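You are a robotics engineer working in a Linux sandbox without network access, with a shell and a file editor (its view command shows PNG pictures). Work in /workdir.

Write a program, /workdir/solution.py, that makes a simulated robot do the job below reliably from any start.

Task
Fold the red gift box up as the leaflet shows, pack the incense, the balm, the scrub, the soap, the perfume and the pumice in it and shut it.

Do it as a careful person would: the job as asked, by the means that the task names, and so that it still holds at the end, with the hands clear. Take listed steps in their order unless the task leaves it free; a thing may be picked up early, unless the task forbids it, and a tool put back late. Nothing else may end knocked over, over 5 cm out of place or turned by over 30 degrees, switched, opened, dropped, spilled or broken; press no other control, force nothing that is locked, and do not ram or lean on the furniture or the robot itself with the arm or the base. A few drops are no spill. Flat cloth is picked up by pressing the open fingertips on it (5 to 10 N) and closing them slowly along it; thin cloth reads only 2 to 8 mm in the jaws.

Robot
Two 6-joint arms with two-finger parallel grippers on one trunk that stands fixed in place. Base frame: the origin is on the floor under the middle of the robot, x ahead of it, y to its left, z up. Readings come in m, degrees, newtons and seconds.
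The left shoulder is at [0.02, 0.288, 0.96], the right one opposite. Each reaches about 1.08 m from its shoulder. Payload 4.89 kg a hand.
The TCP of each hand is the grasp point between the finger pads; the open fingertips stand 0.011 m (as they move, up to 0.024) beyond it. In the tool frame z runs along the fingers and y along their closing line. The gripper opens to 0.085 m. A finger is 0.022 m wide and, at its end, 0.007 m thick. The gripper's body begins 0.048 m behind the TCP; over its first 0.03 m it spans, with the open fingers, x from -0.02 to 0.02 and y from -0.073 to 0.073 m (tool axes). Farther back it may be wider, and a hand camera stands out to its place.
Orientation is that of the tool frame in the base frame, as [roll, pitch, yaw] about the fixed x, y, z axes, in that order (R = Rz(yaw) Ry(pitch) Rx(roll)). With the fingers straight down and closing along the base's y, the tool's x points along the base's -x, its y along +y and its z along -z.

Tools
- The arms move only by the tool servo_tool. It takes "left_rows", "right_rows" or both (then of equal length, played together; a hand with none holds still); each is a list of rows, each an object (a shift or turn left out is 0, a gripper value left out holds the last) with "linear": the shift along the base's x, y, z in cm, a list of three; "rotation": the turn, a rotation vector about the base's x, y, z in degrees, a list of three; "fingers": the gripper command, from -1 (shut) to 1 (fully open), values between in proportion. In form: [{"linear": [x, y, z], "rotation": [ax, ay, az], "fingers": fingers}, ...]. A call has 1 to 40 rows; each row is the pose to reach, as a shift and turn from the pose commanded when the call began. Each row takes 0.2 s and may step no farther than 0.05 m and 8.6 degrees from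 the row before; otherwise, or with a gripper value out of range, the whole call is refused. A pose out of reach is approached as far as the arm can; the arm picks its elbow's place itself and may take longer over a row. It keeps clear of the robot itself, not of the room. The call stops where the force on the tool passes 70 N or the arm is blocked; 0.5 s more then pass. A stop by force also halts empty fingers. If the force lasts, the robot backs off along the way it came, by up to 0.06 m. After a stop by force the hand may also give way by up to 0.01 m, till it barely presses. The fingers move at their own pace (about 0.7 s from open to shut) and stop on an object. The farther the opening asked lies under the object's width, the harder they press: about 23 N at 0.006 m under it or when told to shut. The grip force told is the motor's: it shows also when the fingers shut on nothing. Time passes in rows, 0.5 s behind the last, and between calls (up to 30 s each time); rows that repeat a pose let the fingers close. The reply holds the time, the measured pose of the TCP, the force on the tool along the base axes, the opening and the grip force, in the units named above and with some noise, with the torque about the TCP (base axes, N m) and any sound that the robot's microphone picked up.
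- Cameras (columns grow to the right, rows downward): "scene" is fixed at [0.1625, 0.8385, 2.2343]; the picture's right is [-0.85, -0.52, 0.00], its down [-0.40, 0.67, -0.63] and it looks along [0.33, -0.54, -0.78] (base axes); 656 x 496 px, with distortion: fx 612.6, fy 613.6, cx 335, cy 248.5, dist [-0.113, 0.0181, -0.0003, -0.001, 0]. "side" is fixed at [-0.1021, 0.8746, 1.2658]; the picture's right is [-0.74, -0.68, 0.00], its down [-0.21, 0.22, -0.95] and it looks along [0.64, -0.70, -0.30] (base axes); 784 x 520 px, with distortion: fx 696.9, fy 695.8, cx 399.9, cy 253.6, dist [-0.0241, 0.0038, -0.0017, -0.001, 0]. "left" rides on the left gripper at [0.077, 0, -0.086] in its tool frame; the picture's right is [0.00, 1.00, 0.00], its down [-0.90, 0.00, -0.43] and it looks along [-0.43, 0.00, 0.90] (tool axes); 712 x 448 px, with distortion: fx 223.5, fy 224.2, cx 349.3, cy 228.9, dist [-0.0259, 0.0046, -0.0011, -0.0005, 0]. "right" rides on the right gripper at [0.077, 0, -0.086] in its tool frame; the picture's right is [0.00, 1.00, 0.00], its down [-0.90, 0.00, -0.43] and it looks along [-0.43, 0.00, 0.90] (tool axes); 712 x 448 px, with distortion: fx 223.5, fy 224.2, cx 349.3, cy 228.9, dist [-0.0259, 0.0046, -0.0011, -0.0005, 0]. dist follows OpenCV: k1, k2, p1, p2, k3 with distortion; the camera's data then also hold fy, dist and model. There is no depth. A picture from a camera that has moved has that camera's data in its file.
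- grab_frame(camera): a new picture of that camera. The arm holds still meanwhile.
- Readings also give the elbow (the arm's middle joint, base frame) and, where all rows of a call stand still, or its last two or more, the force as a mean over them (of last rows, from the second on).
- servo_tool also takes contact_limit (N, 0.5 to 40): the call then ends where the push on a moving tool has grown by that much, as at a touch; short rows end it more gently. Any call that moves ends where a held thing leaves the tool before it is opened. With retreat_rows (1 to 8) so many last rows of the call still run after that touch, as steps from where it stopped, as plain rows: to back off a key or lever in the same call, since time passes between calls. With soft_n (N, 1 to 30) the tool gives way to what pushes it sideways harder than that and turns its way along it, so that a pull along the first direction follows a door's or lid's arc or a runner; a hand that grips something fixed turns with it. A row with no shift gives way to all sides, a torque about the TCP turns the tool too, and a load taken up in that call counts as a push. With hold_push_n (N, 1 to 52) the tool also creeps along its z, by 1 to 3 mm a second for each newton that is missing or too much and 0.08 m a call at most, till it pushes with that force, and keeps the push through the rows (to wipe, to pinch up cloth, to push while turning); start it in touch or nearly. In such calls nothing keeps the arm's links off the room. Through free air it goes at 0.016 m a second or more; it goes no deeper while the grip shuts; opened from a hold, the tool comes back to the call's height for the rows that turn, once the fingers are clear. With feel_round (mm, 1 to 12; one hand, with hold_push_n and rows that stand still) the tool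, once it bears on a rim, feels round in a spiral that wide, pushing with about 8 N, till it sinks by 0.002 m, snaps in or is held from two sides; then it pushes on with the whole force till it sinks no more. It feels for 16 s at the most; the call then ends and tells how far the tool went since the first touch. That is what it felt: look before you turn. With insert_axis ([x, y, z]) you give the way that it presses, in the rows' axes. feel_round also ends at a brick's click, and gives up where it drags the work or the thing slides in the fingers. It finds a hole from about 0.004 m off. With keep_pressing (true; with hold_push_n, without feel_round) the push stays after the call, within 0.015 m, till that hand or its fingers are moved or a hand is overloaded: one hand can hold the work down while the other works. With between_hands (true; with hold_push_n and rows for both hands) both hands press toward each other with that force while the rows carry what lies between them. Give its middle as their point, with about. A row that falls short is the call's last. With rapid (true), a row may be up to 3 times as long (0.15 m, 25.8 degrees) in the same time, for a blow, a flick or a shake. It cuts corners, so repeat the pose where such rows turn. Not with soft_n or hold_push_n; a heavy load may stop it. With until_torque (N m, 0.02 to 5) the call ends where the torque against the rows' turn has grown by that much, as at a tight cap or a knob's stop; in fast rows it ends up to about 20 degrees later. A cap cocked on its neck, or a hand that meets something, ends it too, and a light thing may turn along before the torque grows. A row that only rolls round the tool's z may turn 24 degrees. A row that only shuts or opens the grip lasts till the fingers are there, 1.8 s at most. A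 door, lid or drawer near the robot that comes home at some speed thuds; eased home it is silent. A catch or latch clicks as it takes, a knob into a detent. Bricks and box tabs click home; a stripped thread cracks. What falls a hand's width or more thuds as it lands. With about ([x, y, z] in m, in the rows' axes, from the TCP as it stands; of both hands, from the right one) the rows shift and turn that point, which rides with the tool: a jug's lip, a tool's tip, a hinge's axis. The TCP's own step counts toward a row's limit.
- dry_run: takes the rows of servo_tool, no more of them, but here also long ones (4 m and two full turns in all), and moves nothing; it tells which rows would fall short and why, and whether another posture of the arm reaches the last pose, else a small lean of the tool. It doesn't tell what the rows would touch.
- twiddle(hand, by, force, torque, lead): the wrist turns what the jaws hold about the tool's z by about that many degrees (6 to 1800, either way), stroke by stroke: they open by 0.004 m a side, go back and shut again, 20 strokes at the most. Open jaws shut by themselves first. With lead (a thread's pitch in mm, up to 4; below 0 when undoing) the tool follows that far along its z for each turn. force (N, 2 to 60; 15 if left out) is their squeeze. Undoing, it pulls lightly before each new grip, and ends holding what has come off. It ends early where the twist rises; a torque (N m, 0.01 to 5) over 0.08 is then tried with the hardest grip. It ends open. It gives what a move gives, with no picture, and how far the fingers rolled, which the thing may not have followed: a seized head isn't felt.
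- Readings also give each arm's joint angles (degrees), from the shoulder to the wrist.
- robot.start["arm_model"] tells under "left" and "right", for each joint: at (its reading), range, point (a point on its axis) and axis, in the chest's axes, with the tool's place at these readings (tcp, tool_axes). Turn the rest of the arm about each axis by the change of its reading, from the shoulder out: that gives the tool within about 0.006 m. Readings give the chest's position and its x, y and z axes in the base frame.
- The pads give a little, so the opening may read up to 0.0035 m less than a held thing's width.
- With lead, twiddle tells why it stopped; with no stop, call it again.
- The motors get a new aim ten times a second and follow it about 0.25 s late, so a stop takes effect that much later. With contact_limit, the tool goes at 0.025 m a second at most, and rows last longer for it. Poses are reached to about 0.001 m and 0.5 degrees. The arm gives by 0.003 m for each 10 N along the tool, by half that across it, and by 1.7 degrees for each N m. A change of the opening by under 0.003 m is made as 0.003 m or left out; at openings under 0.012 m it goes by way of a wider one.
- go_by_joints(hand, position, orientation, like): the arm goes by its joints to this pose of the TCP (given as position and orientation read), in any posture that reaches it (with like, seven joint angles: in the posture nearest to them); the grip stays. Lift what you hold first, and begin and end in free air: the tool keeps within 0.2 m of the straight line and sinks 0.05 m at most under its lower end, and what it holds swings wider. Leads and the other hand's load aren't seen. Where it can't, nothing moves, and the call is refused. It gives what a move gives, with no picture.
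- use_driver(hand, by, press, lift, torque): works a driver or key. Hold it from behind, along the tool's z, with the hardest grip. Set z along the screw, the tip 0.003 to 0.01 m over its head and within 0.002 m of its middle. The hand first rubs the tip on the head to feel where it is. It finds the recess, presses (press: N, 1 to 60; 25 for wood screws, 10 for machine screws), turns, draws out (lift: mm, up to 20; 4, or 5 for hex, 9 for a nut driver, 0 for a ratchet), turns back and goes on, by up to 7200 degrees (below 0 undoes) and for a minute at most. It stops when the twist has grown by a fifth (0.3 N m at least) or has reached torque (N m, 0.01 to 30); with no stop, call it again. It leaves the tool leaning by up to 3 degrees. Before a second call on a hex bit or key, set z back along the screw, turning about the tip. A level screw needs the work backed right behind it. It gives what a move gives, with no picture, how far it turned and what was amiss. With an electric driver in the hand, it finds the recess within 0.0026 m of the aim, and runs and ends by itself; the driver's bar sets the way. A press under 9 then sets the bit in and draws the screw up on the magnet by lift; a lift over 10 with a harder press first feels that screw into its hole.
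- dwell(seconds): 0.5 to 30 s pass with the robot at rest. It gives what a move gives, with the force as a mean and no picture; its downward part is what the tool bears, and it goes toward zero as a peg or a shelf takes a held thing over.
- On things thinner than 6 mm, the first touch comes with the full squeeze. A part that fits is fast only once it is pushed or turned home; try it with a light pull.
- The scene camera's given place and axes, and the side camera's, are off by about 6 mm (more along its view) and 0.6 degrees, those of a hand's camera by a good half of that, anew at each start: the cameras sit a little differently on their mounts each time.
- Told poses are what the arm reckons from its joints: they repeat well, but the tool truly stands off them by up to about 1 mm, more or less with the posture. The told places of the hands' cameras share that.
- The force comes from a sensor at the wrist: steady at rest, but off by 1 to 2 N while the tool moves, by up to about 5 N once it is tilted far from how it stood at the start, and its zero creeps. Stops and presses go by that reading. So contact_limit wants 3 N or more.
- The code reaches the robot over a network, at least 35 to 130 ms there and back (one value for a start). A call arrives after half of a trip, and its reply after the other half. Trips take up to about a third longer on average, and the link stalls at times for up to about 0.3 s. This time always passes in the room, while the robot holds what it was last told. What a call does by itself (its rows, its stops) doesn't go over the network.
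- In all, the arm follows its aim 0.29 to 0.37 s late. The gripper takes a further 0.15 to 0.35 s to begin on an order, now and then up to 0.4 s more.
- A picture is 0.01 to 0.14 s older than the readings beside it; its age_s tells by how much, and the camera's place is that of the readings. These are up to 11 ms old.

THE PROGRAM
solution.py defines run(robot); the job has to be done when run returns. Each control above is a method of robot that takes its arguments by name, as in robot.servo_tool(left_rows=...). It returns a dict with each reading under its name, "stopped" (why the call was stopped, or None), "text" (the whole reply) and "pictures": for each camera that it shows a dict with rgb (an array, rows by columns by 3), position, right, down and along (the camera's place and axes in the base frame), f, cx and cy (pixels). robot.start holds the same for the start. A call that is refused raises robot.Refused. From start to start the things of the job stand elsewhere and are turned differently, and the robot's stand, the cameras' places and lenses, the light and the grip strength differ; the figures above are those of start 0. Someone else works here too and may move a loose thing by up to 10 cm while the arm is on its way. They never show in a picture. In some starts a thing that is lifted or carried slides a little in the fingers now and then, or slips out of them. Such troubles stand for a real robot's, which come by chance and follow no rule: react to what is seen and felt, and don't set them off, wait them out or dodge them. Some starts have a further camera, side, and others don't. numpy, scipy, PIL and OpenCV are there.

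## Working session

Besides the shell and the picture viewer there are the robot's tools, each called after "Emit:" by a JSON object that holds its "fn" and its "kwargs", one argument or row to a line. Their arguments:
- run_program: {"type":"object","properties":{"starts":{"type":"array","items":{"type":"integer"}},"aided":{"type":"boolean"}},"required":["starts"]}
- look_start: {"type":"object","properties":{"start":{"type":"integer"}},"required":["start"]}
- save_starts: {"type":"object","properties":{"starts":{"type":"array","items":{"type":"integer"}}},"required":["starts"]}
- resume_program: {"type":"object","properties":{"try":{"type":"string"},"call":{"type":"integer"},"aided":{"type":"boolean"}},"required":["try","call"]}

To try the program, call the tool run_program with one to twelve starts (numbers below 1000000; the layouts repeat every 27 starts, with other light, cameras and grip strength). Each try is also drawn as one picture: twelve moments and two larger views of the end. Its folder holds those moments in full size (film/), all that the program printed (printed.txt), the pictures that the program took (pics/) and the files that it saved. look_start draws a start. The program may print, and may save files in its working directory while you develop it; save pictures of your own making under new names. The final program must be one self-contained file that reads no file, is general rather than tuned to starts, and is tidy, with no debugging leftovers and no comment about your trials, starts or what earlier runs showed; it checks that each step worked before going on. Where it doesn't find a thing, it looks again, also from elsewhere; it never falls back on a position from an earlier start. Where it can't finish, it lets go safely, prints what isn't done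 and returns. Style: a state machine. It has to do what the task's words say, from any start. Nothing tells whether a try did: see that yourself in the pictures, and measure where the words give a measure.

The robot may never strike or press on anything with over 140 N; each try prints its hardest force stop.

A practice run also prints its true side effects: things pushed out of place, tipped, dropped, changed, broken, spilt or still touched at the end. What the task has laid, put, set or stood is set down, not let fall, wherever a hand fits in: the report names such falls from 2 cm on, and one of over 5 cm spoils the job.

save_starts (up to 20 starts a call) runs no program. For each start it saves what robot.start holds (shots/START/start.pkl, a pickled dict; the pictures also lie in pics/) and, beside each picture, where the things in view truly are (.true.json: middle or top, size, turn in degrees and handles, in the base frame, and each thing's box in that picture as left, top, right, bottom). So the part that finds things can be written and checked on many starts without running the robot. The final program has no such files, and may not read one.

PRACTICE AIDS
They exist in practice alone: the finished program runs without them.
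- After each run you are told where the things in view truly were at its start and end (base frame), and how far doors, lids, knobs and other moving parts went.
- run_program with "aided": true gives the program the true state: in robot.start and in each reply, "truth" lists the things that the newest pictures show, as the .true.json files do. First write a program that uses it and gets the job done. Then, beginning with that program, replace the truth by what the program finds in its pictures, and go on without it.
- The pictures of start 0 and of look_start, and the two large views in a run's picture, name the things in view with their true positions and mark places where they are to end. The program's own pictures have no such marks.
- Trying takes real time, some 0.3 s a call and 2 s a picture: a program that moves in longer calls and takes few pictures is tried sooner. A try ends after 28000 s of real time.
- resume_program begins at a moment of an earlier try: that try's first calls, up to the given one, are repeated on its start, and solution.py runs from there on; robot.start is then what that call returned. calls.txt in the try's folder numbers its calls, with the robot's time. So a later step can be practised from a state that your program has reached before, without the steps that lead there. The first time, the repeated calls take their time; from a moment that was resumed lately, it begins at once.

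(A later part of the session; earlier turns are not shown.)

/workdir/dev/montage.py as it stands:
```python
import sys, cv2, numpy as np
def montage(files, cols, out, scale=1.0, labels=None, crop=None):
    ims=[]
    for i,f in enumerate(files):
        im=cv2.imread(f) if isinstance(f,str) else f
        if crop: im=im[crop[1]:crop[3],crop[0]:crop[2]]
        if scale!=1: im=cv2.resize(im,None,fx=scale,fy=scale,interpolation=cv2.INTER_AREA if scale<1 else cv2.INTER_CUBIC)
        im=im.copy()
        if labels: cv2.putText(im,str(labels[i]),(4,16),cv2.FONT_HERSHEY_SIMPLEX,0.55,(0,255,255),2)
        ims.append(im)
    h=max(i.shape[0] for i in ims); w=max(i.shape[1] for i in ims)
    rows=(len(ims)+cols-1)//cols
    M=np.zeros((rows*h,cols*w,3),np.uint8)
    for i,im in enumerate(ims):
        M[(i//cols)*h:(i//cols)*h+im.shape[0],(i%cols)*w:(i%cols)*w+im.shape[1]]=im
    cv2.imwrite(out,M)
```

View /workdir/dev/m1.png

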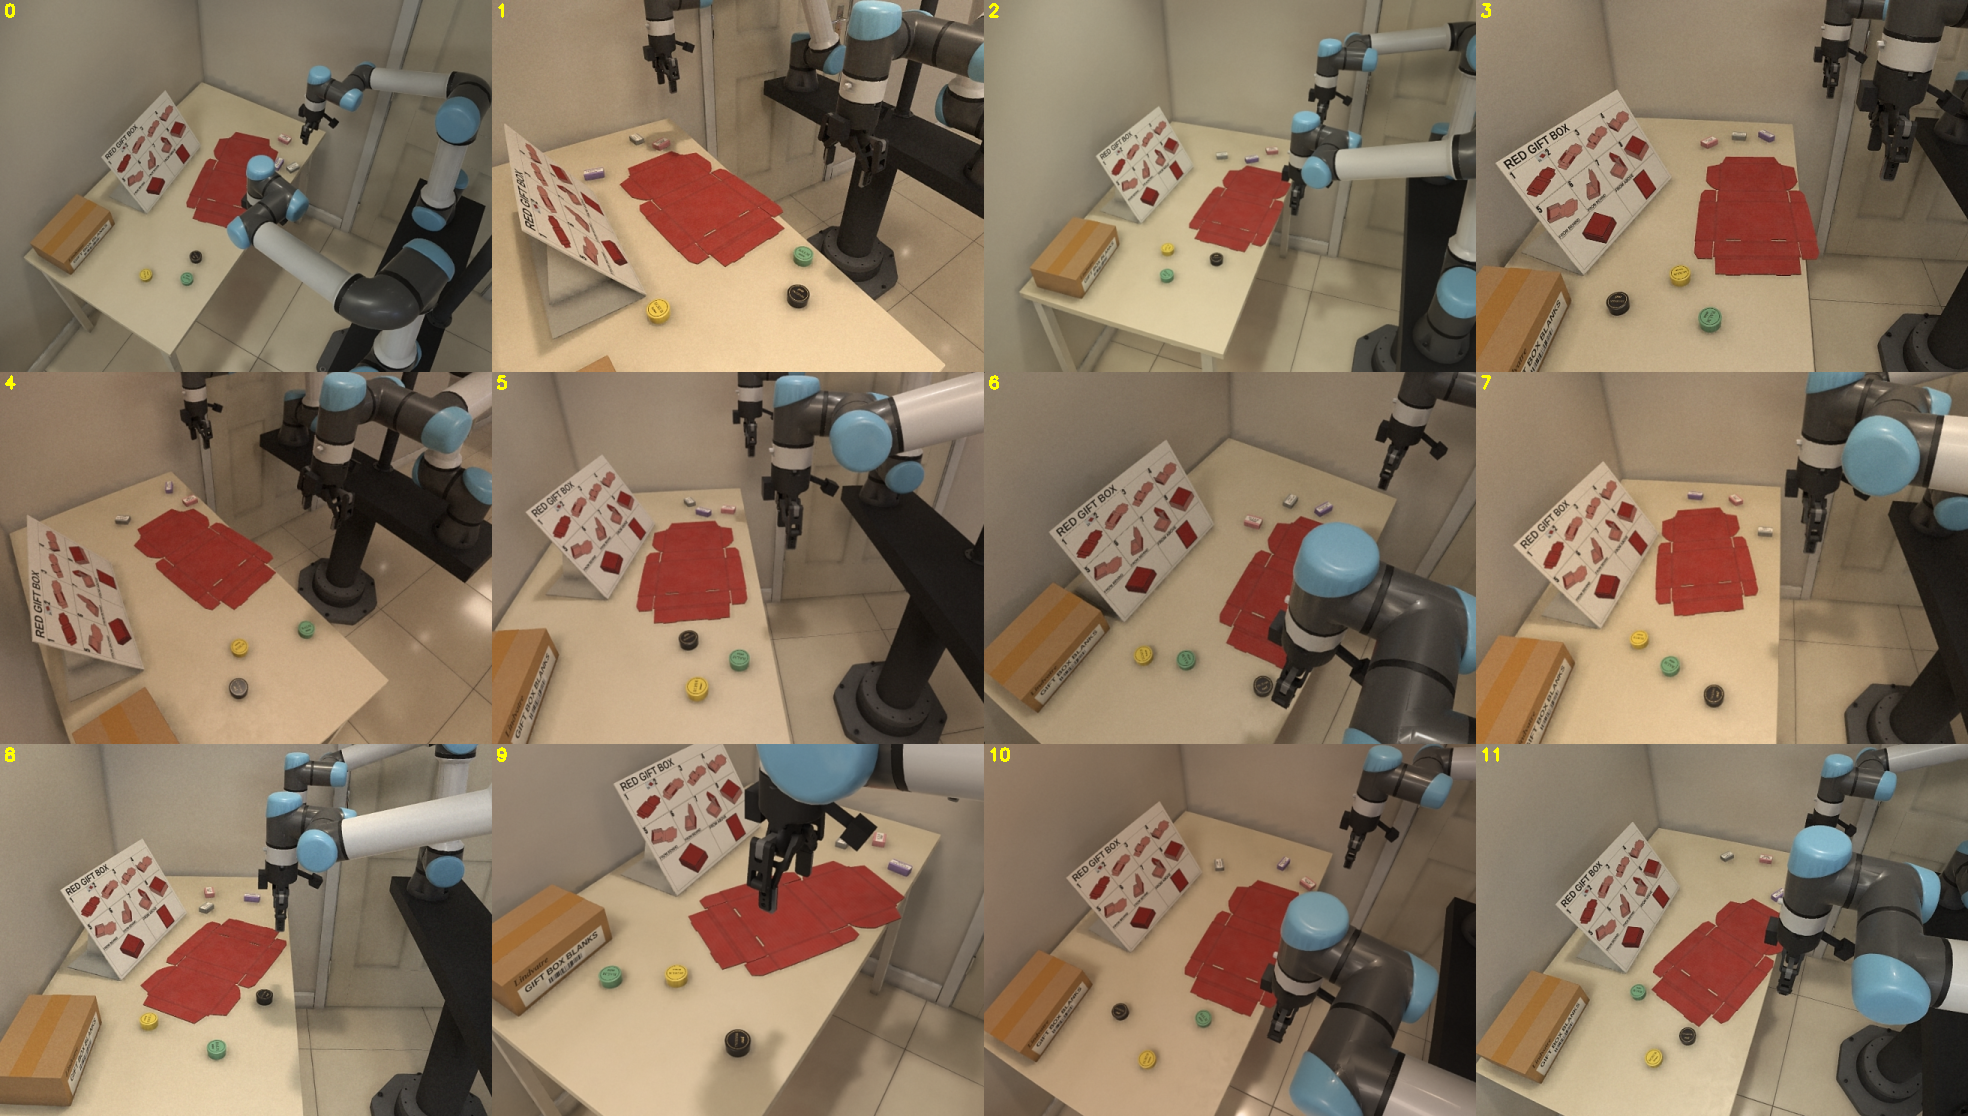

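View /workdir/dev/m2.png

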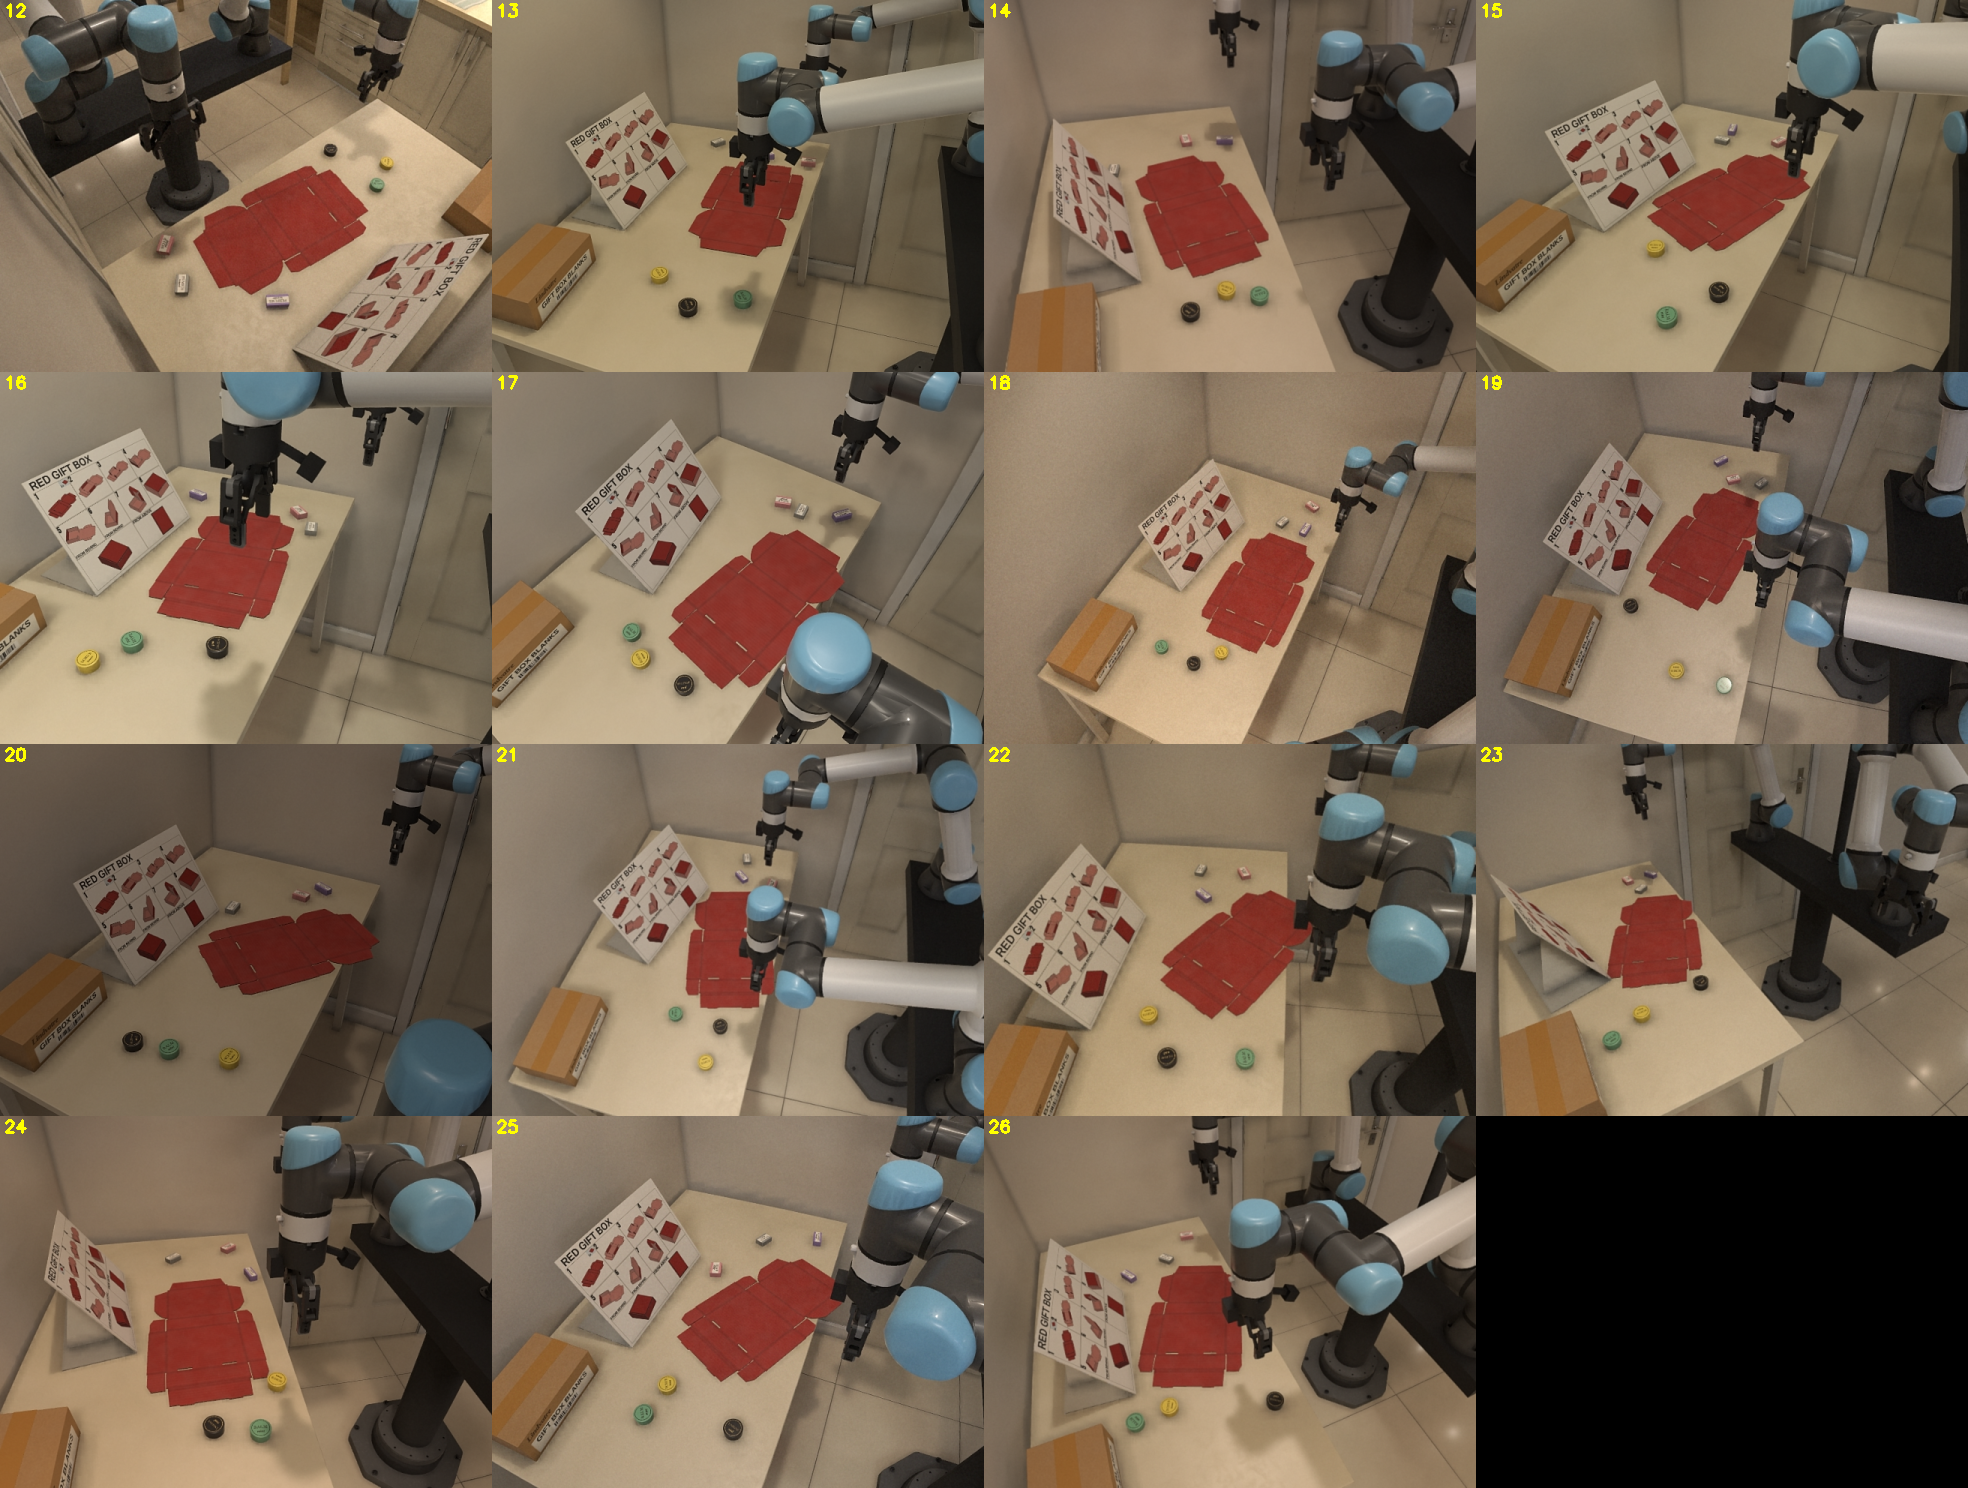

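```bash
cd /workdir && python3 - <<'E'
import json,glob,numpy as np
P={}
for s in range(27):
    T={}
    for f in glob.glob(f'/workdir/shots/{s}/pics/*.true.json'):
        for t in json.load(open(f))['things']: T[t['name']]=t
    b=T['red gift box']; c=np.array(b['centre']); a=np.radians(b['yaw'])
    R=np.array([[np.cos(a),-np.sin(a),0],[np.sin(a),np.cos(a),0],[0,0,1]])
    for n,t in T.items():
        if 'pivot' in t and 'red gift' in n:
            P.setdefault(n,[]).append(np.r_[R.T@(np.array(t['pivot'])-c),R.T@np.array(t['axis']),R.T@(np.array(t['centre'])-c), R.T@(np.array(t['handles'][0])-c) if 'handles' in t else [np.nan]*3, t['shut_open']])
        elif n.endswith('inside'): P.setdefault(n,[]).append(R.T@(np.array(t['top'])-c))
np.set_printoptions(precision=4,suppress=True,linewidth=200)
for n,v in P.items(): print(n,len(v),np.mean(v,0))
E
python3 -c "
import sys; sys.path.insert(0,'dev')
from montage import *
montage([f'shots/{i}/pics/000_side.png' for i in range(12)],4,'dev/m1.png',0.62,list(range(12)))
"
```

```text
red gift box inside 27 [0.     0.0017 0.002 ]
red gift box right back ear 22 [ 0.1267  0.0781  0.      0.9997 -0.0004  0.      0.1261  0.1056  0.      0.1218  0.1266  0.     90.      0.    ]
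red gift box right lid wing 24 [ 0.0971  0.2072  0.     -0.0002 -0.9997  0.      0.1159  0.2103  0.      0.1301  0.2215  0.     90.      0.    ]
red gift box right side 15 [ 0.1015 -0.0001  0.      0.0004 -0.9997  0.      0.1262 -0.0001  0.         nan     nan     nan 90.      0.    ]
red gift box right front ear 22 [ 0.1266 -0.0784  0.     -0.9997 -0.0004  0.      0.126  -0.1075  0.      0.1217 -0.1303  0.     90.      0.    ]
red gift box back wall 16 [ 0.0001  0.0815  0.      0.9995 -0.0002  0.      0.0001  0.1061  0.         nan     nan     nan 90.      0.    ]
red gift box lid 23 [ 0.0001  0.1305  0.      0.9999 -0.0001  0.      0.0002  0.2072  0.         nan     nan     nan 90.      0.    ]
red gift box inner wall 18 [-0.     -0.1374  0.     -1.0002  0.0001  0.     -0.     -0.1615  0.     -0.     -0.1777  0.     90.      0.    ]
red gift box wall top 18 [-0.0001 -0.1306  0.     -1.0002  0.0001  0.      0.     -0.1341  0.         nan     nan     nan 90.      0.    ]
red gift box lid flap 20 [ 0.0002  0.2835  0.      0.9998  0.0001  0.      0.0003  0.3037  0.      0.0002  0.3166  0.     90.      0.    ]
red gift box front wall 10 [-0.0002 -0.0816  0.     -1.     -0.0003  0.     -0.0001 -0.1062  0.         nan     nan     nan 90.      0.    ]
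red gift box left back ear 3 [-0.1266  0.0784  0.      1.0002 -0.0029  0.     -0.1256  0.106   0.     -0.1161  0.1268  0.     90.      0.    ]
red gift box left lid wing 11 [-0.0971  0.2072  0.     -0.0012  1.      0.     -0.1158  0.2102  0.     -0.1301  0.2214  0.0001 90.      0.    ]
red gift box left side 2 [-0.1012 -0.0004  0.     -0.002   1.0023  0.     -0.1264  0.0001  0.         nan     nan     nan 90.      0.    ]
red gift box left front ear 2 [-0.1266 -0.0781  0.     -1.0023 -0.002   0.     -0.1259 -0.1072  0.     -0.1159 -0.1301  0.     90.      0.    ]
```

View /workdir/dev/m1.png

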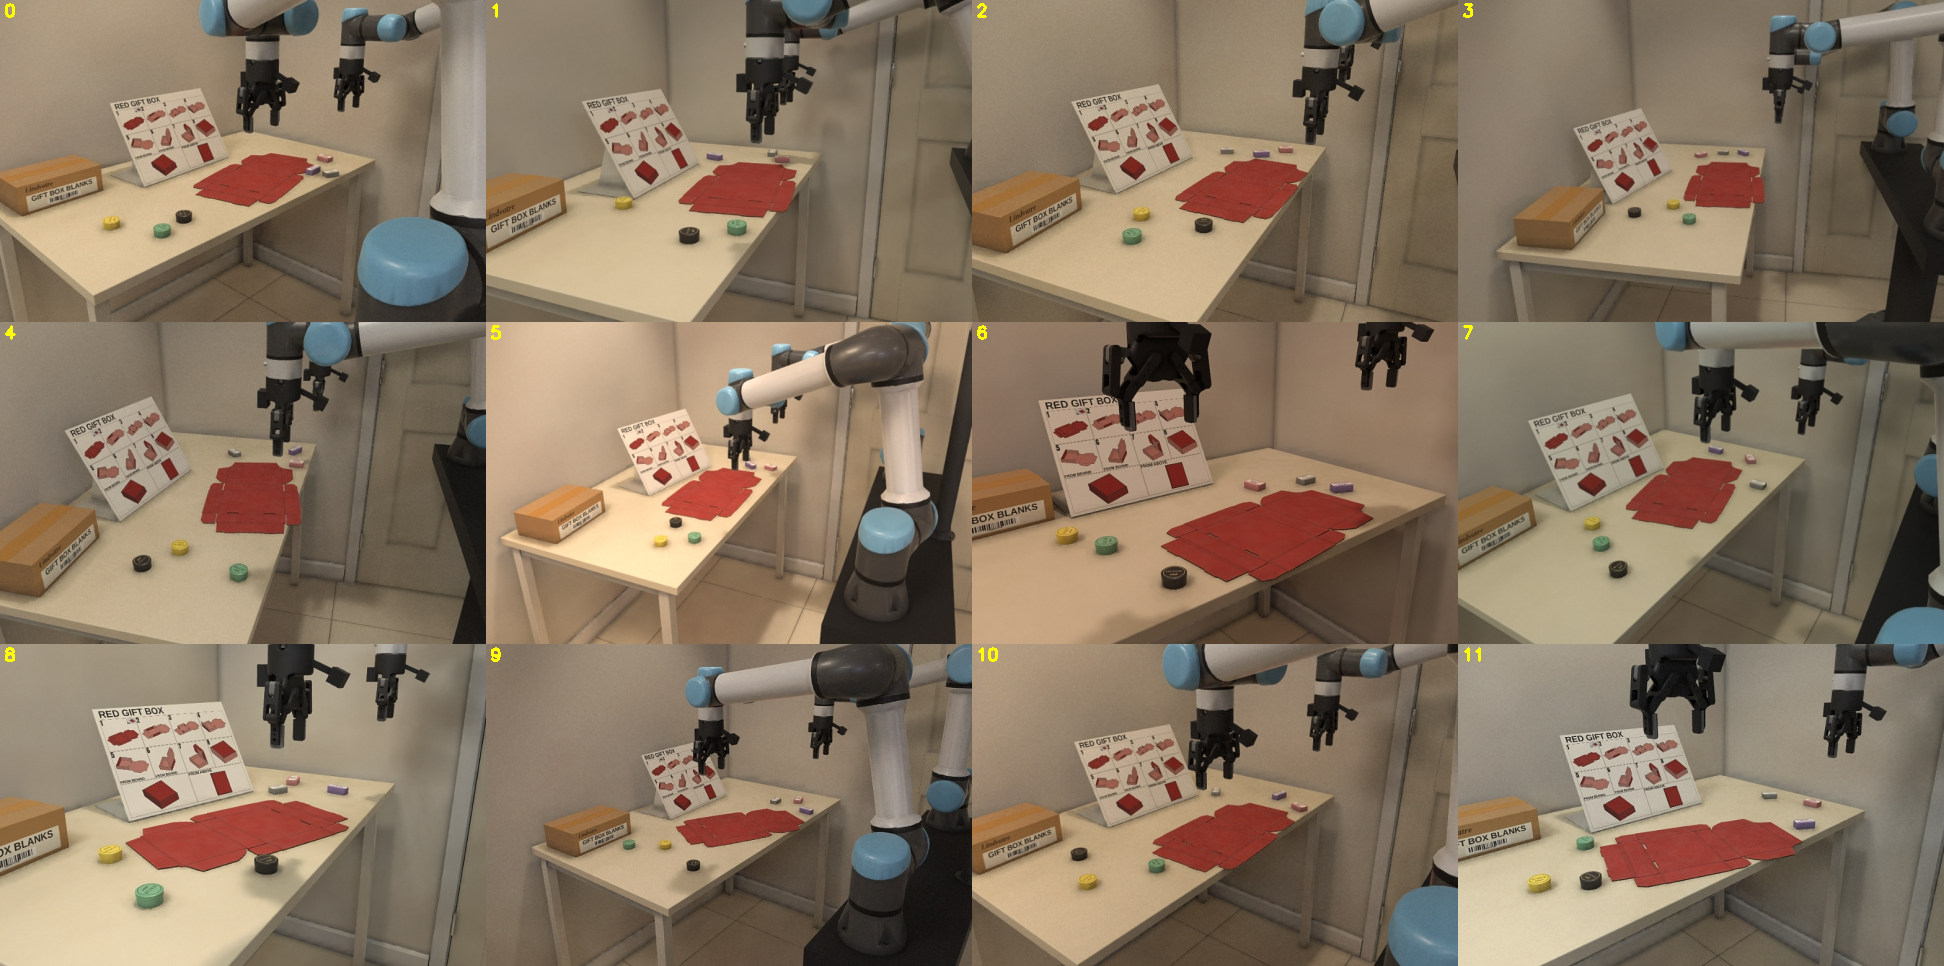

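```bash
cd /workdir && cat > dev/base.py <<'E'
import numpy as np, cv2, json, pickle
from scipy.spatial.transform import Rotation as Rot, Slerp
np.set_printoptions(precision=4,suppress=True,linewidth=200)
def unit(v):
    v=np.asarray(v,float); return v/np.linalg.norm(v)
def rot(axis,deg): return Rot.from_rotvec(unit(axis)*np.radians(deg)).as_matrix()
def frame(z,y=None,x=None):
    z=unit(z)
    if y is not None:
        y=np.asarray(y,float); y=unit(y-z*(y@z)); x=np.cross(y,z)
    else:
        x=np.asarray(x,float); x=unit(x-z*(x@z)); y=np.cross(z,x)
    return np.column_stack([x,y,z])
def project(cam,P):
    P=np.atleast_2d(np.asarray(P,float))-np.asarray(cam['position'])
    x=P@np.asarray(cam['right']); y=P@np.asarray(cam['down']); z=P@np.asarray(cam['along'])
    x=x/z;y=y/z
    k1,k2,p1,p2,k3=cam.get('dist',[0]*5); r2=x*x+y*y; d=1+k1*r2+k2*r2*r2+k3*r2**3
    u=x*d+2*p1*x*y+p2*(r2+2*x*x); v=y*d+p1*(r2+2*y*y)+2*p2*x*y
    return np.column_stack([cam['f']*u+cam['cx'],cam.get('fy',cam['f'])*v+cam['cy']])
def rays(cam,uv):
    K=np.array([[cam['f'],0,cam['cx']],[0,cam.get('fy',cam['f']),cam['cy']],[0,0,1.]])
    n=cv2.undistortPointsIter(np.asarray(uv,float).reshape(-1,1,2),K,np.asarray(cam.get('dist',[0]*5),float),None,None,(3,30,1e-9)).reshape(-1,2)
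    return n[:,:1]*np.asarray(cam['right'])+n[:,1:]*np.asarray(cam['down'])+np.asarray(cam['along'])
def onplane(cam,uv,z):
    d=rays(cam,uv); p=np.asarray(cam['position']); return p+d*((z-p[2])/d[:,2:3])
def triang(cams,uvs):
    A=np.zeros((3,3));b=np.zeros(3)
    for c,uv in zip(cams,uvs):
        d=unit(rays(c,[uv])[0]); M=np.eye(3)-np.outer(d,d); A+=M; b+=M@np.asarray(c['position'])
    return np.linalg.solve(A,b)
def loadcam(png):
    c=json.load(open(png[:-4]+'.json')); c['rgb']=cv2.imread(png)[:,:,::-1].copy(); return c
E
python3 - <<'E'
import sys; sys.path.insert(0,'/workdir/dev')
from base import *
a=loadcam('/workdir/shots/0/pics/000_scene.png'); b=loadcam('/workdir/shots/0/pics/000_side.png')
print(triang([a,b],[(221,121),(324,142)]))
print(triang([a,b],[(140,197),(178,167)]))
print(onplane(a,[(197,283),(270,212)],0.74))
print(onplane(a,[(228,470),(270,110),(33,342),(440,175)],0.74))
E
```

```text
[ 1.243  -0.2817  0.9985]
[1.2527 0.106  0.989 ]
[[ 1.0736  0.138   0.74  ]
 [ 1.0504 -0.2125  0.74  ]]
[[ 0.6496  0.5427  0.74  ]
 [ 1.3575 -0.648   0.74  ]
 [ 1.3485  0.5509  0.74  ]
 [ 0.6445 -0.6628  0.74  ]]
```

```bash
cd /workdir && cat > dev/hands.py <<'E'

class Hands:
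    def __init__(s,robot):
        s.r=robot; s.last=robot.start; s.p={}; s.R={}
        for h in ('left','right'): s.sync(h)
    def meas(s,h):
        return np.array(s.last[h+'_position']), Rot.from_euler('xyz',s.last[h+'_orientation'],degrees=True).as_matrix()
    def sync(s,h): s.p[h],s.R[h]=s.meas(h)
    def play(s,paths,**kw):
        n=max(len(v) for v in paths.values())
        for a in range(0,n,40):
            args={}; ends={}
            for h,path in paths.items():
                path=list(path)+[path[-1]]*(n-len(path)); rows=[]
                for p,R,f in path[a:a+40]:
                    row={'linear':[float(v) for v in (p-s.p[h])*100],'rotation':[float(v) for v in Rot.from_matrix(R@s.R[h].T).as_rotvec(degrees=True)]}
                    if f is not None: row['fingers']=float(np.clip(f/0.0425-1,-1,1))
                    rows.append(row); ends[h]=(p,R)
                args[h+'_rows']=rows
            s.last=s.r.servo_tool(**args,**kw)
            for h in paths: s.p[h],s.R[h]=ends[h]
            if s.last['stopped']:
                print('STOP',s.last['stopped'])
                for h in paths: s.sync(h)
                break
            for h in paths:
                e=np.linalg.norm(s.meas(h)[0]-s.p[h])
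                if e>0.006: print('short',h,e,s.last['text'][-300:]); s.sync(h)
        return s.last
    def line(s,h,p,R=None,f=None,step=0.04,turn=8.0,start=None,n=None):
        p0,R0=start if start else (s.p[h],s.R[h]); p=np.asarray(p,float); R=R0 if R is None else R
        rv=Rot.from_matrix(R@R0.T).as_rotvec()
        n=n or max(1,int(np.ceil(max(np.linalg.norm(p-p0)/step,np.degrees(np.linalg.norm(rv))/turn))))
        return [(p0+(p-p0)*k/n,Rot.from_rotvec(rv*k/n).as_matrix()@R0,f) for k in range(1,n+1)]
    def go(s,h,p,R=None,f=None,step=0.04,turn=8.0,**kw):
        return s.play({h:s.line(h,p,R,f,step,turn)},**kw)
    def grip(s,h,f): return s.play({h:[(s.p[h],s.R[h],f)]})
    def pic(s,c):
        return s.r.grab_frame(camera=c)['pictures'][c]
E
cat > dev/e1.py <<'E'
def run(robot):
    H=Hands(robot)
    print(dir(robot))
    down=frame([0,0,-1],y=[0,1,0])
    r=H.go('left',[0.55,0.35,1.05],down)
    print(r['text']); print(r.keys(), list(r['pictures']))
    for p in [(0.86,-0.13,0.87),(0.90,-0.33,0.85),(0.83,0.0,0.82)]:
        H.go('right',p,frame([0,0,-1],y=[0,1,0]))
        H.pic('right')
    n=np.array([-0.81,0,0.58]); up=np.array([0.58,0,0.81]); c=np.array([1.155,-0.07,0.867])
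    R=frame([0.6,0,-0.8],y=[0,1,0])
    H.go('right',(0.85,-0.07,1.0),R)
    for a,b in [(0.09,0.09),(-0.09,0.09),(-0.09,0.02),(0.09,0.02)]:
        cam=c+n*0.14+up*b+np.array([0,a,0])
        H.go('right',cam-R@np.array([0.077,0,-0.086]),R)
        H.pic('right')
    print(H.last['text'])
E
cat dev/base.py dev/hands.py dev/e1.py > solution.py
```

```text
(no output)
```

Emit:
{"fn": "run_program", "kwargs": {
  "starts": [0],
  "aided": true
}}

```text
start 0: the program ran to its end; ended at 21 s after 16 calls; force stops 0; side effects: none; picture: runs/003_start0/film.png
truly, at the start (base frame, m): red gift box middle [0.83, -0.134, 0.741], turned -166.0 degrees; incense middle [0.763, 0.208, 0.751], turned 153.0 degrees; red gift box inside top [0.83, -0.136, 0.743], turned -166.0 degrees; balm middle [0.739, 0.299, 0.751], turned 5.0 degrees; scrub middle [0.874, 0.364, 0.751], turned -40.0 degrees; soap middle [0.769, -0.499, 0.75], turned -3.0 degrees; perfume middle [0.721, -0.35, 0.751], turned 93.0 degrees; pumice middle [0.659, -0.367, 0.749], turned -114.0 degrees; red gift box right back ear middle [0.733, -0.267, 0.741], turned to 0.0 degrees (shut 90.0, open 0.0); red gift box right lid wing middle [0.768, -0.366, 0.741], turned to 0.0 degrees (shut 90.0, open 0.0); red gift box right side middle [0.707, -0.165, 0.741], turned to 0.0 degrees (shut 90.0, open 0.0); red gift box right front ear middle [0.681, -0.06, 0.741], turned to -0.0 degrees (shut 90.0, open 0.0); red gift box back wall middle [0.855, -0.237, 0.741], turned to -0.0 degrees (shut 90.0, open 0.0); red gift box lid middle [0.88, -0.335, 0.741], turned to 0.0 degrees (shut 90.0, open 0.0); red gift box inner wall middle [0.791, 0.023, 0.741], turned to -0.0 degrees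 (shut 90.0, open 0.0); red gift box wall top middle [0.797, -0.004, 0.741], turned to -0.0 degrees (shut 90.0, open 0.0)
truly, at the end (base frame, m): red gift box middle [0.83, -0.134, 0.741], turned -166.0 degrees; incense middle [0.763, 0.208, 0.751], turned 153.0 degrees; red gift box inside top [0.83, -0.136, 0.743], turned -166.0 degrees; balm middle [0.739, 0.299, 0.751], turned 5.0 degrees; scrub middle [0.874, 0.364, 0.751], turned -40.0 degrees; soap middle [0.769, -0.499, 0.75], turned -3.0 degrees; perfume middle [0.721, -0.35, 0.751], turned 93.0 degrees; pumice middle [0.659, -0.367, 0.749], turned -114.0 degrees; gift box leaflet middle [1.154, -0.058, 0.873], turned -86.0 degrees; red gift box left side middle [0.952, -0.104, 0.741], turned to 0.0 degrees (shut 90.0, open 0.0); red gift box left front ear middle [0.926, 0.001, 0.741], turned to -0.0 degrees (shut 90.0, open 0.0); red gift box left back ear middle [0.978, -0.206, 0.741], turned to 0.0 degrees (shut 90.0, open 0.0); red gift box front wall middle [0.804, -0.031, 0.741], turned to -0.0 degrees (shut 90.0, open 0.0); red gift box wall top middle [0.797, -0.004, 0.741], turned to -0.0 degrees (shut 90.0, open 0.0); red gift box inner wall middle [0.791, 0.023, 0.741], turned to -0.0 degrees (shut 90.0, open 0.0); red gift box back wall middle [0.855, -0.237, 0.741], turned to -0.0 degrees (shut 90.0, open 0.0)
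truly, parts that move: red gift box right back ear turns from 90 (shut) to 0 (open) degrees: 0 at the start, 0 to 0 on the way, 0 at the end; red gift box right lid wing turns from 90 (shut) to 0 (open) degrees: 0 at the start, 0 to 0 on the way, 0 at the end; red gift box right side turns from 90 (shut) to 0 (open) degrees: 0 at the start, 0 to 0 on the way, 0 at the end; red gift box right front ear turns from 90 (shut) to 0 (open) degrees: -0 at the start, -0 to -0 on the way, -0 at the end; red gift box back wall turns from 90 (shut) to 0 (open) degrees: -0 at the start, -0 to -0 on the way, -0 at the end; red gift box lid turns from 90 (shut) to 0 (open) degrees: 0 at the start, 0 to 0 on the way, 0 at the end; red gift box inner wall turns from 90 (shut) to 0 (open) degrees: -0 at the start, -0 to -0 on the way, -0 at the end; red gift box wall top turns from 90 (shut) to 0 (open) degrees: -0 at the start, -0 to -0 on the way, -0 at the end
_position', 'right_orientation', 'right_ft_force', 'right_ft_torque', 'right_opening', 'right_finger_force', 'right_joint angles', 'right_elbow', "left joints allow a turn about the tool's z of", 'chest position', 'chest axes', 'truth', 'pictures']) []
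short right 0.20816865758322023  approached as far as the arm can: row 5 (row 5: joint 3 at its end (1 is at the shoulder); short by 0.024 m and 0.0 degrees)
right joints allow a turn about the tool's z of: [160.0, -180.0]
chest position: [0.0001, -0.0, 0.9601]
chest axes: [[1.0, 0.0, -0.0001], [0.0, 1.0, 0.0], [0.0001, 0.0, 1.0]]
short right 0.2366704671056361 of reach, approached as far as the arm can: row 1 (row 1: joint 3 at its end (1 is at the shoulder); short by 0.037 m and 0.0 degrees)
right joints allow a turn about the tool's z of: [160.0, -180.0]
chest position: [-0.0, -0.0, 0.9601]
chest axes: [[1.0, 0.0, 0.0], [0.0, 1.0, 0.0], [0.0, 0.0, 1.0]]
short right 0.20734078228848277 of reach, approached as far as the arm can: row 1 (row 1: joint 3 at its end (1 is at the shoulder); short by 0.031 m and 0.0 degrees)
right joints allow a turn about the tool's z of: [160.0, -180.0]
chest position: [-0.0, -0.0, 0.9601]
chest axes: [[1.0, 0.0, 0.0], [0.0, 1.0, 0.0], [0.0, 0.0, 1.0]]
short right 0.17501871328517993 of reach, approached as far as the arm can: row 1 (row 1: joint 3 at its end (1 is at the shoulder); short by 0.035 m and 0.0 degrees)
right joints allow a turn about the tool's z of: [160.0, -180.0]
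chest position: [-0.0, -0.0, 0.9601]
chest axes: [[1.0, 0.0, 0.0], [0.0, 1.0, 0.0], [0.0, 0.0, 1.0]]
time: 20.4
left_position: [0.5503, 0.35, 1.0502]
left_orientation: [-180.0, 0.1, -179.9]
left_ft_force: [-0.8, 0.0, -0.2]
left_ft_torque: [0.0, -0.11, -0.01]
left_opening: 0.0851
left_finger_force: 0.0
left_joint angles: [-7.6, -0.6, 0.0, 104.3, 103.7, 90.0, -7.5]
left_elbow: [0.0571, 0.412, 1.3851]
right_position: [1.0099, -0.0361, 0.9965]
right_orientation: [179.8, 37.3, -179.9]
right_ft_force: [-1.4, -0.5, 0.2]
right_ft_torque: [0.07, -0.1, 0.07]
right_opening: 0.0851
right_finger_force: 0.2
right_joint angles: [16.8, 77.4, 0.0, 1.2, 114.7, 99.9, 13.5]
right_elbow: [0.4549, -0.2931, 1.053]
right hand out of reach, approached as far as the arm can: row 1 (row 1: joint 3 at its end (1 is at the shoulder); short by 0.035 m and 0.0 degrees)
right joints allow a turn about the tool's z of: [160.0, -180.0]
chest position: [-0.0, -0.0, 0.9601]
chest axes: [[1.0, 0.0, 0.0], [0.0, 1.0, 0.0], [0.0, 0.0, 1.0]]
```

```bash
cd /workdir; ls -R runs/003_start0 | head -60; cat runs/003_start0/printed.txt | head -40; cat runs/003_start0/calls.txt | cut -c1-200
```

```text
runs/003_start0:
calls.txt
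film
film.png
pics
printed.txt
solution.py

runs/003_start0/film:
00_0s.png
01_0s.png
02_6s.png
03_6s.png
04_6s.png
05_12s.png
06_12s.png
07_18s.png
08_18s.png
09_18s.png
10_21s.png
11_21s.png

runs/003_start0/pics:
000_left.json
000_left.png
000_right.json
000_right.png
000_scene.json
000_scene.png
000_side.json
000_side.png
004_right.json
004_right.png
006_right.json
006_right.png
009_right.json
009_right.png
012_right.json
012_right.png
015_right.json
015_right.png
017_right.json
017_right.png
019_right.json
019_right.png
['Refused', '__class__', '__delattr__', '__dict__', '__dir__', '__doc__', '__eq__', '__firstlineno__', '__format__', '__ge__', '__getattr__', '__getattribute__', '__getstate__', '__gt__', '__hash__', '__init__', '__init_subclass__', '__le__', '__lt__', '__module__', '__ne__', '__new__', '__reduce__', '__reduce_ex__', '__repr__', '__setattr__', '__sizeof__', '__static_attributes__', '__str__', '__subclasshook__', '__weakref__', '_answer', '_n', 'start']
time: 2.0
left_position: [0.5501, 0.3506, 1.0503]
left_orientation: [-179.8, 0.1, -179.9]
left_ft_force: [-0.9, 0.0, 0.1]
left_ft_torque: [0.0, -0.15, 0.0]
left_opening: 0.0851
left_finger_force: 0.1
left_joint angles: [-7.8, -0.7, 0.0, 104.3, 103.7, 89.8, -7.7]
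left_elbow: [0.056, 0.4121, 1.3852]
right_position: [0.5931, -0.3452, 1.0015]
right_orientation: [-180.0, -0.1, -180.0]
right_ft_force: [0.2, 0.4, 0.0]
right_ft_torque: [-0.04, 0.04, 0.0]
right_opening: 0.0851
right_finger_force: 0.1
right_joint angles: [-6.4, 7.4, 0.0, 103.2, 110.5, 90.0, -6.5]
right_elbow: [0.1149, -0.4188, 1.3809]
left joints allow a turn about the tool's z of: [160.0, -180.0]
chest position: [-0.0, -0.0, 0.9601]
chest axes: [[1.0, 0.0001, 0.0], [-0.0001, 1.0, 0.0], [0.0, 0.0, 1.0]]
dict_keys(['stopped', 'text', 'time', 'left_position', 'left_orientation', 'left_ft_force', 'left_ft_torque', 'left_opening', 'left_finger_force', 'left_joint angles', 'left_elbow', 'right_position', 'right_orientation', 'right_ft_force', 'right_ft_torque', 'right_opening', 'right_finger_force', 'right_joint angles', 'right_elbow', "left joints allow a turn about the tool's z of", 'chest position', 'chest axes', 'truth', 'pictures']) []
short right 0.20816865758322023  approached as far as the arm can: row 5 (row 5: joint 3 at its end (1 is at the shoulder); short by 0.024 m and 0.0 degrees)
right joints allow a turn about the tool's z of: [160.0, -180.0]
chest position: [0.0001, -0.0, 0.9601]
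chest axes: [[1.0, 0.0, -0.0001], [0.0, 1.0, 0.0], [0.0001, 0.0, 1.0]]
short right 0.2366704671056361 of reach, approached as far as the arm can: row 1 (row 1: joint 3 at its end (1 is at the shoulder); short by 0.037 m and 0.0 degrees)
right joints allow a turn about the tool's z of: [160.0, -180.0]
chest position: [-0.0, -0.0, 0.9601]
chest axes: [[1.0, 0.0, 0.0], [0.0, 1.0, 0.0], [0.0, 0.0, 1.0]]
short right 0.20734078228848277 of reach, approached as far as the arm can: row 1 (row 1: joint 3 at its end (1 is at the shoulder); short by 0.031 m and 0.0 degrees)
right joints allow a turn about the tool's z of: [160.0, -180.0]
chest position: [-0.0, -0.0, 0.9601]
chest axes: [[1.0, 0.0, 0.0], [0.0, 1.0, 0.0], [0.0, 0.0, 1.0]]
short right 0.17501871328517993 of reach, approached as far as the arm can: row 1 (row 1: joint 3 at its end (1 is at the shoulder); short by 0.035 m and 0.0 degrees)
right joints allow a turn about the tool's z of: [160.0, -180.0]
chest position: [-0.0, -0.0, 0.9601]
chest axes: [[1.0, 0.0, 0.0], [0.0, 1.0, 0.0], [0.0, 0.0, 1.0]]
time: 20.4
left_position: [0.5503, 0.35, 1.0502]
1 2.0 s servo_tool
2 5.6 s servo_tool
3 5.8 s grab_frame
4 8.6 s servo_tool
5 8.8 s grab_frame
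6 12.2 s servo_tool
7 12.3 s grab_frame
8 15.0 s servo_tool
9 17.1 s servo_tool
10 17.2 s grab_frame
11 18.2 s servo_tool
12 18.4 s grab_frame
13 19.4 s servo_tool
14 19.5 s grab_frame
15 20.4 s servo_tool
16 20.6 s grab_frame
```

View /workdir/runs/003_start0/film.png

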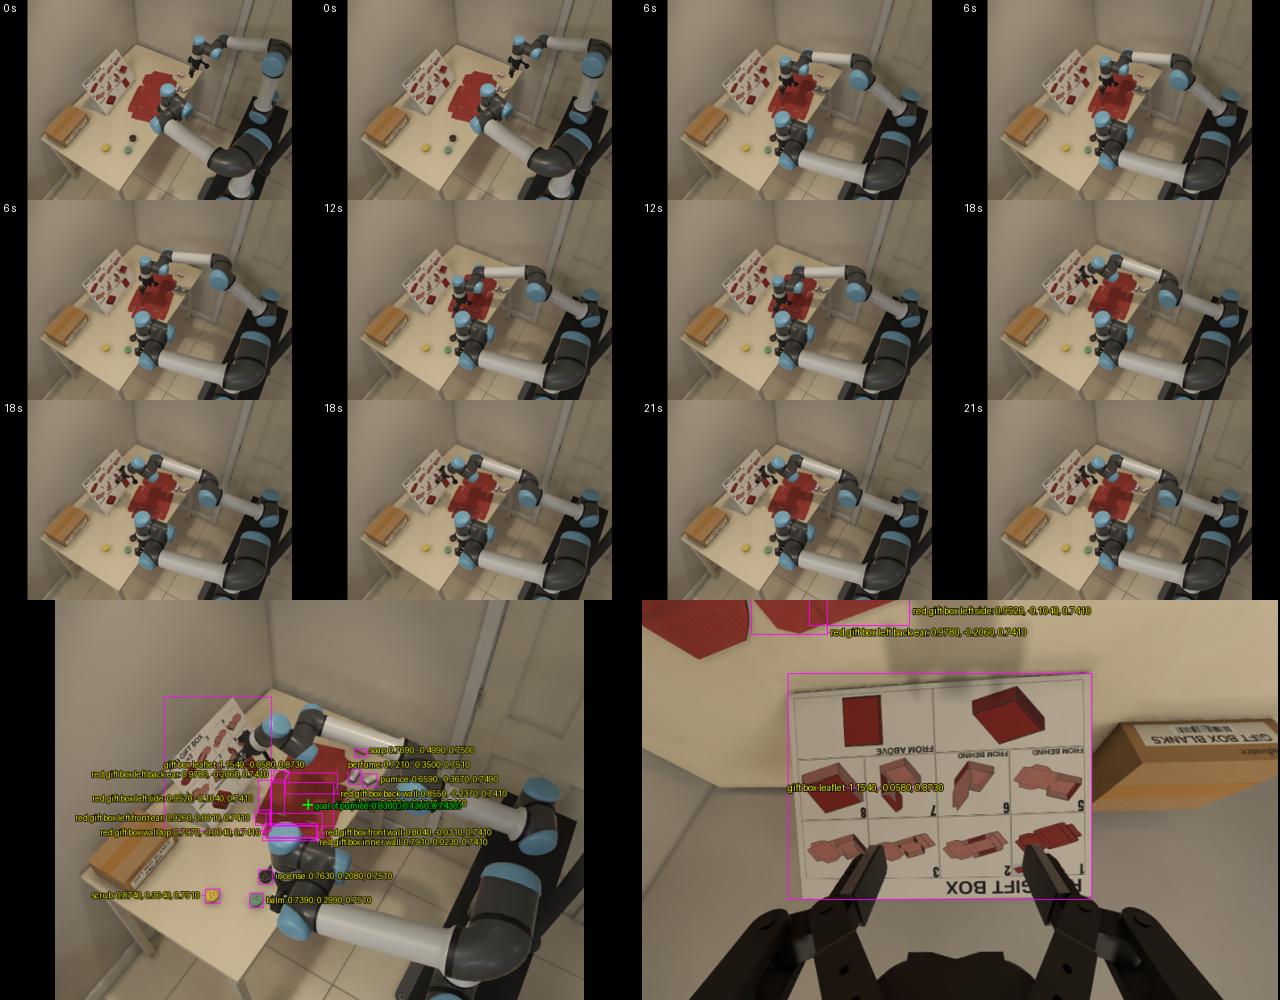

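```bash
cd /workdir && python3 - <<'E'
import cv2
im=cv2.imread('runs/003_start0/pics/019_right.png')[::-1,::-1]
cv2.imwrite('dev/a.png',cv2.resize(im[100:380,200:560],None,fx=4.5,fy=4.5,interpolation=cv2.INTER_LANCZOS4))
import sys; sys.path.insert(0,'dev')
from montage import *
montage([f'runs/003_start0/pics/00{i}_right.png' for i in (4,6,9)],2,'dev/b.png',1.4)
E
```

```text
(no output)
```

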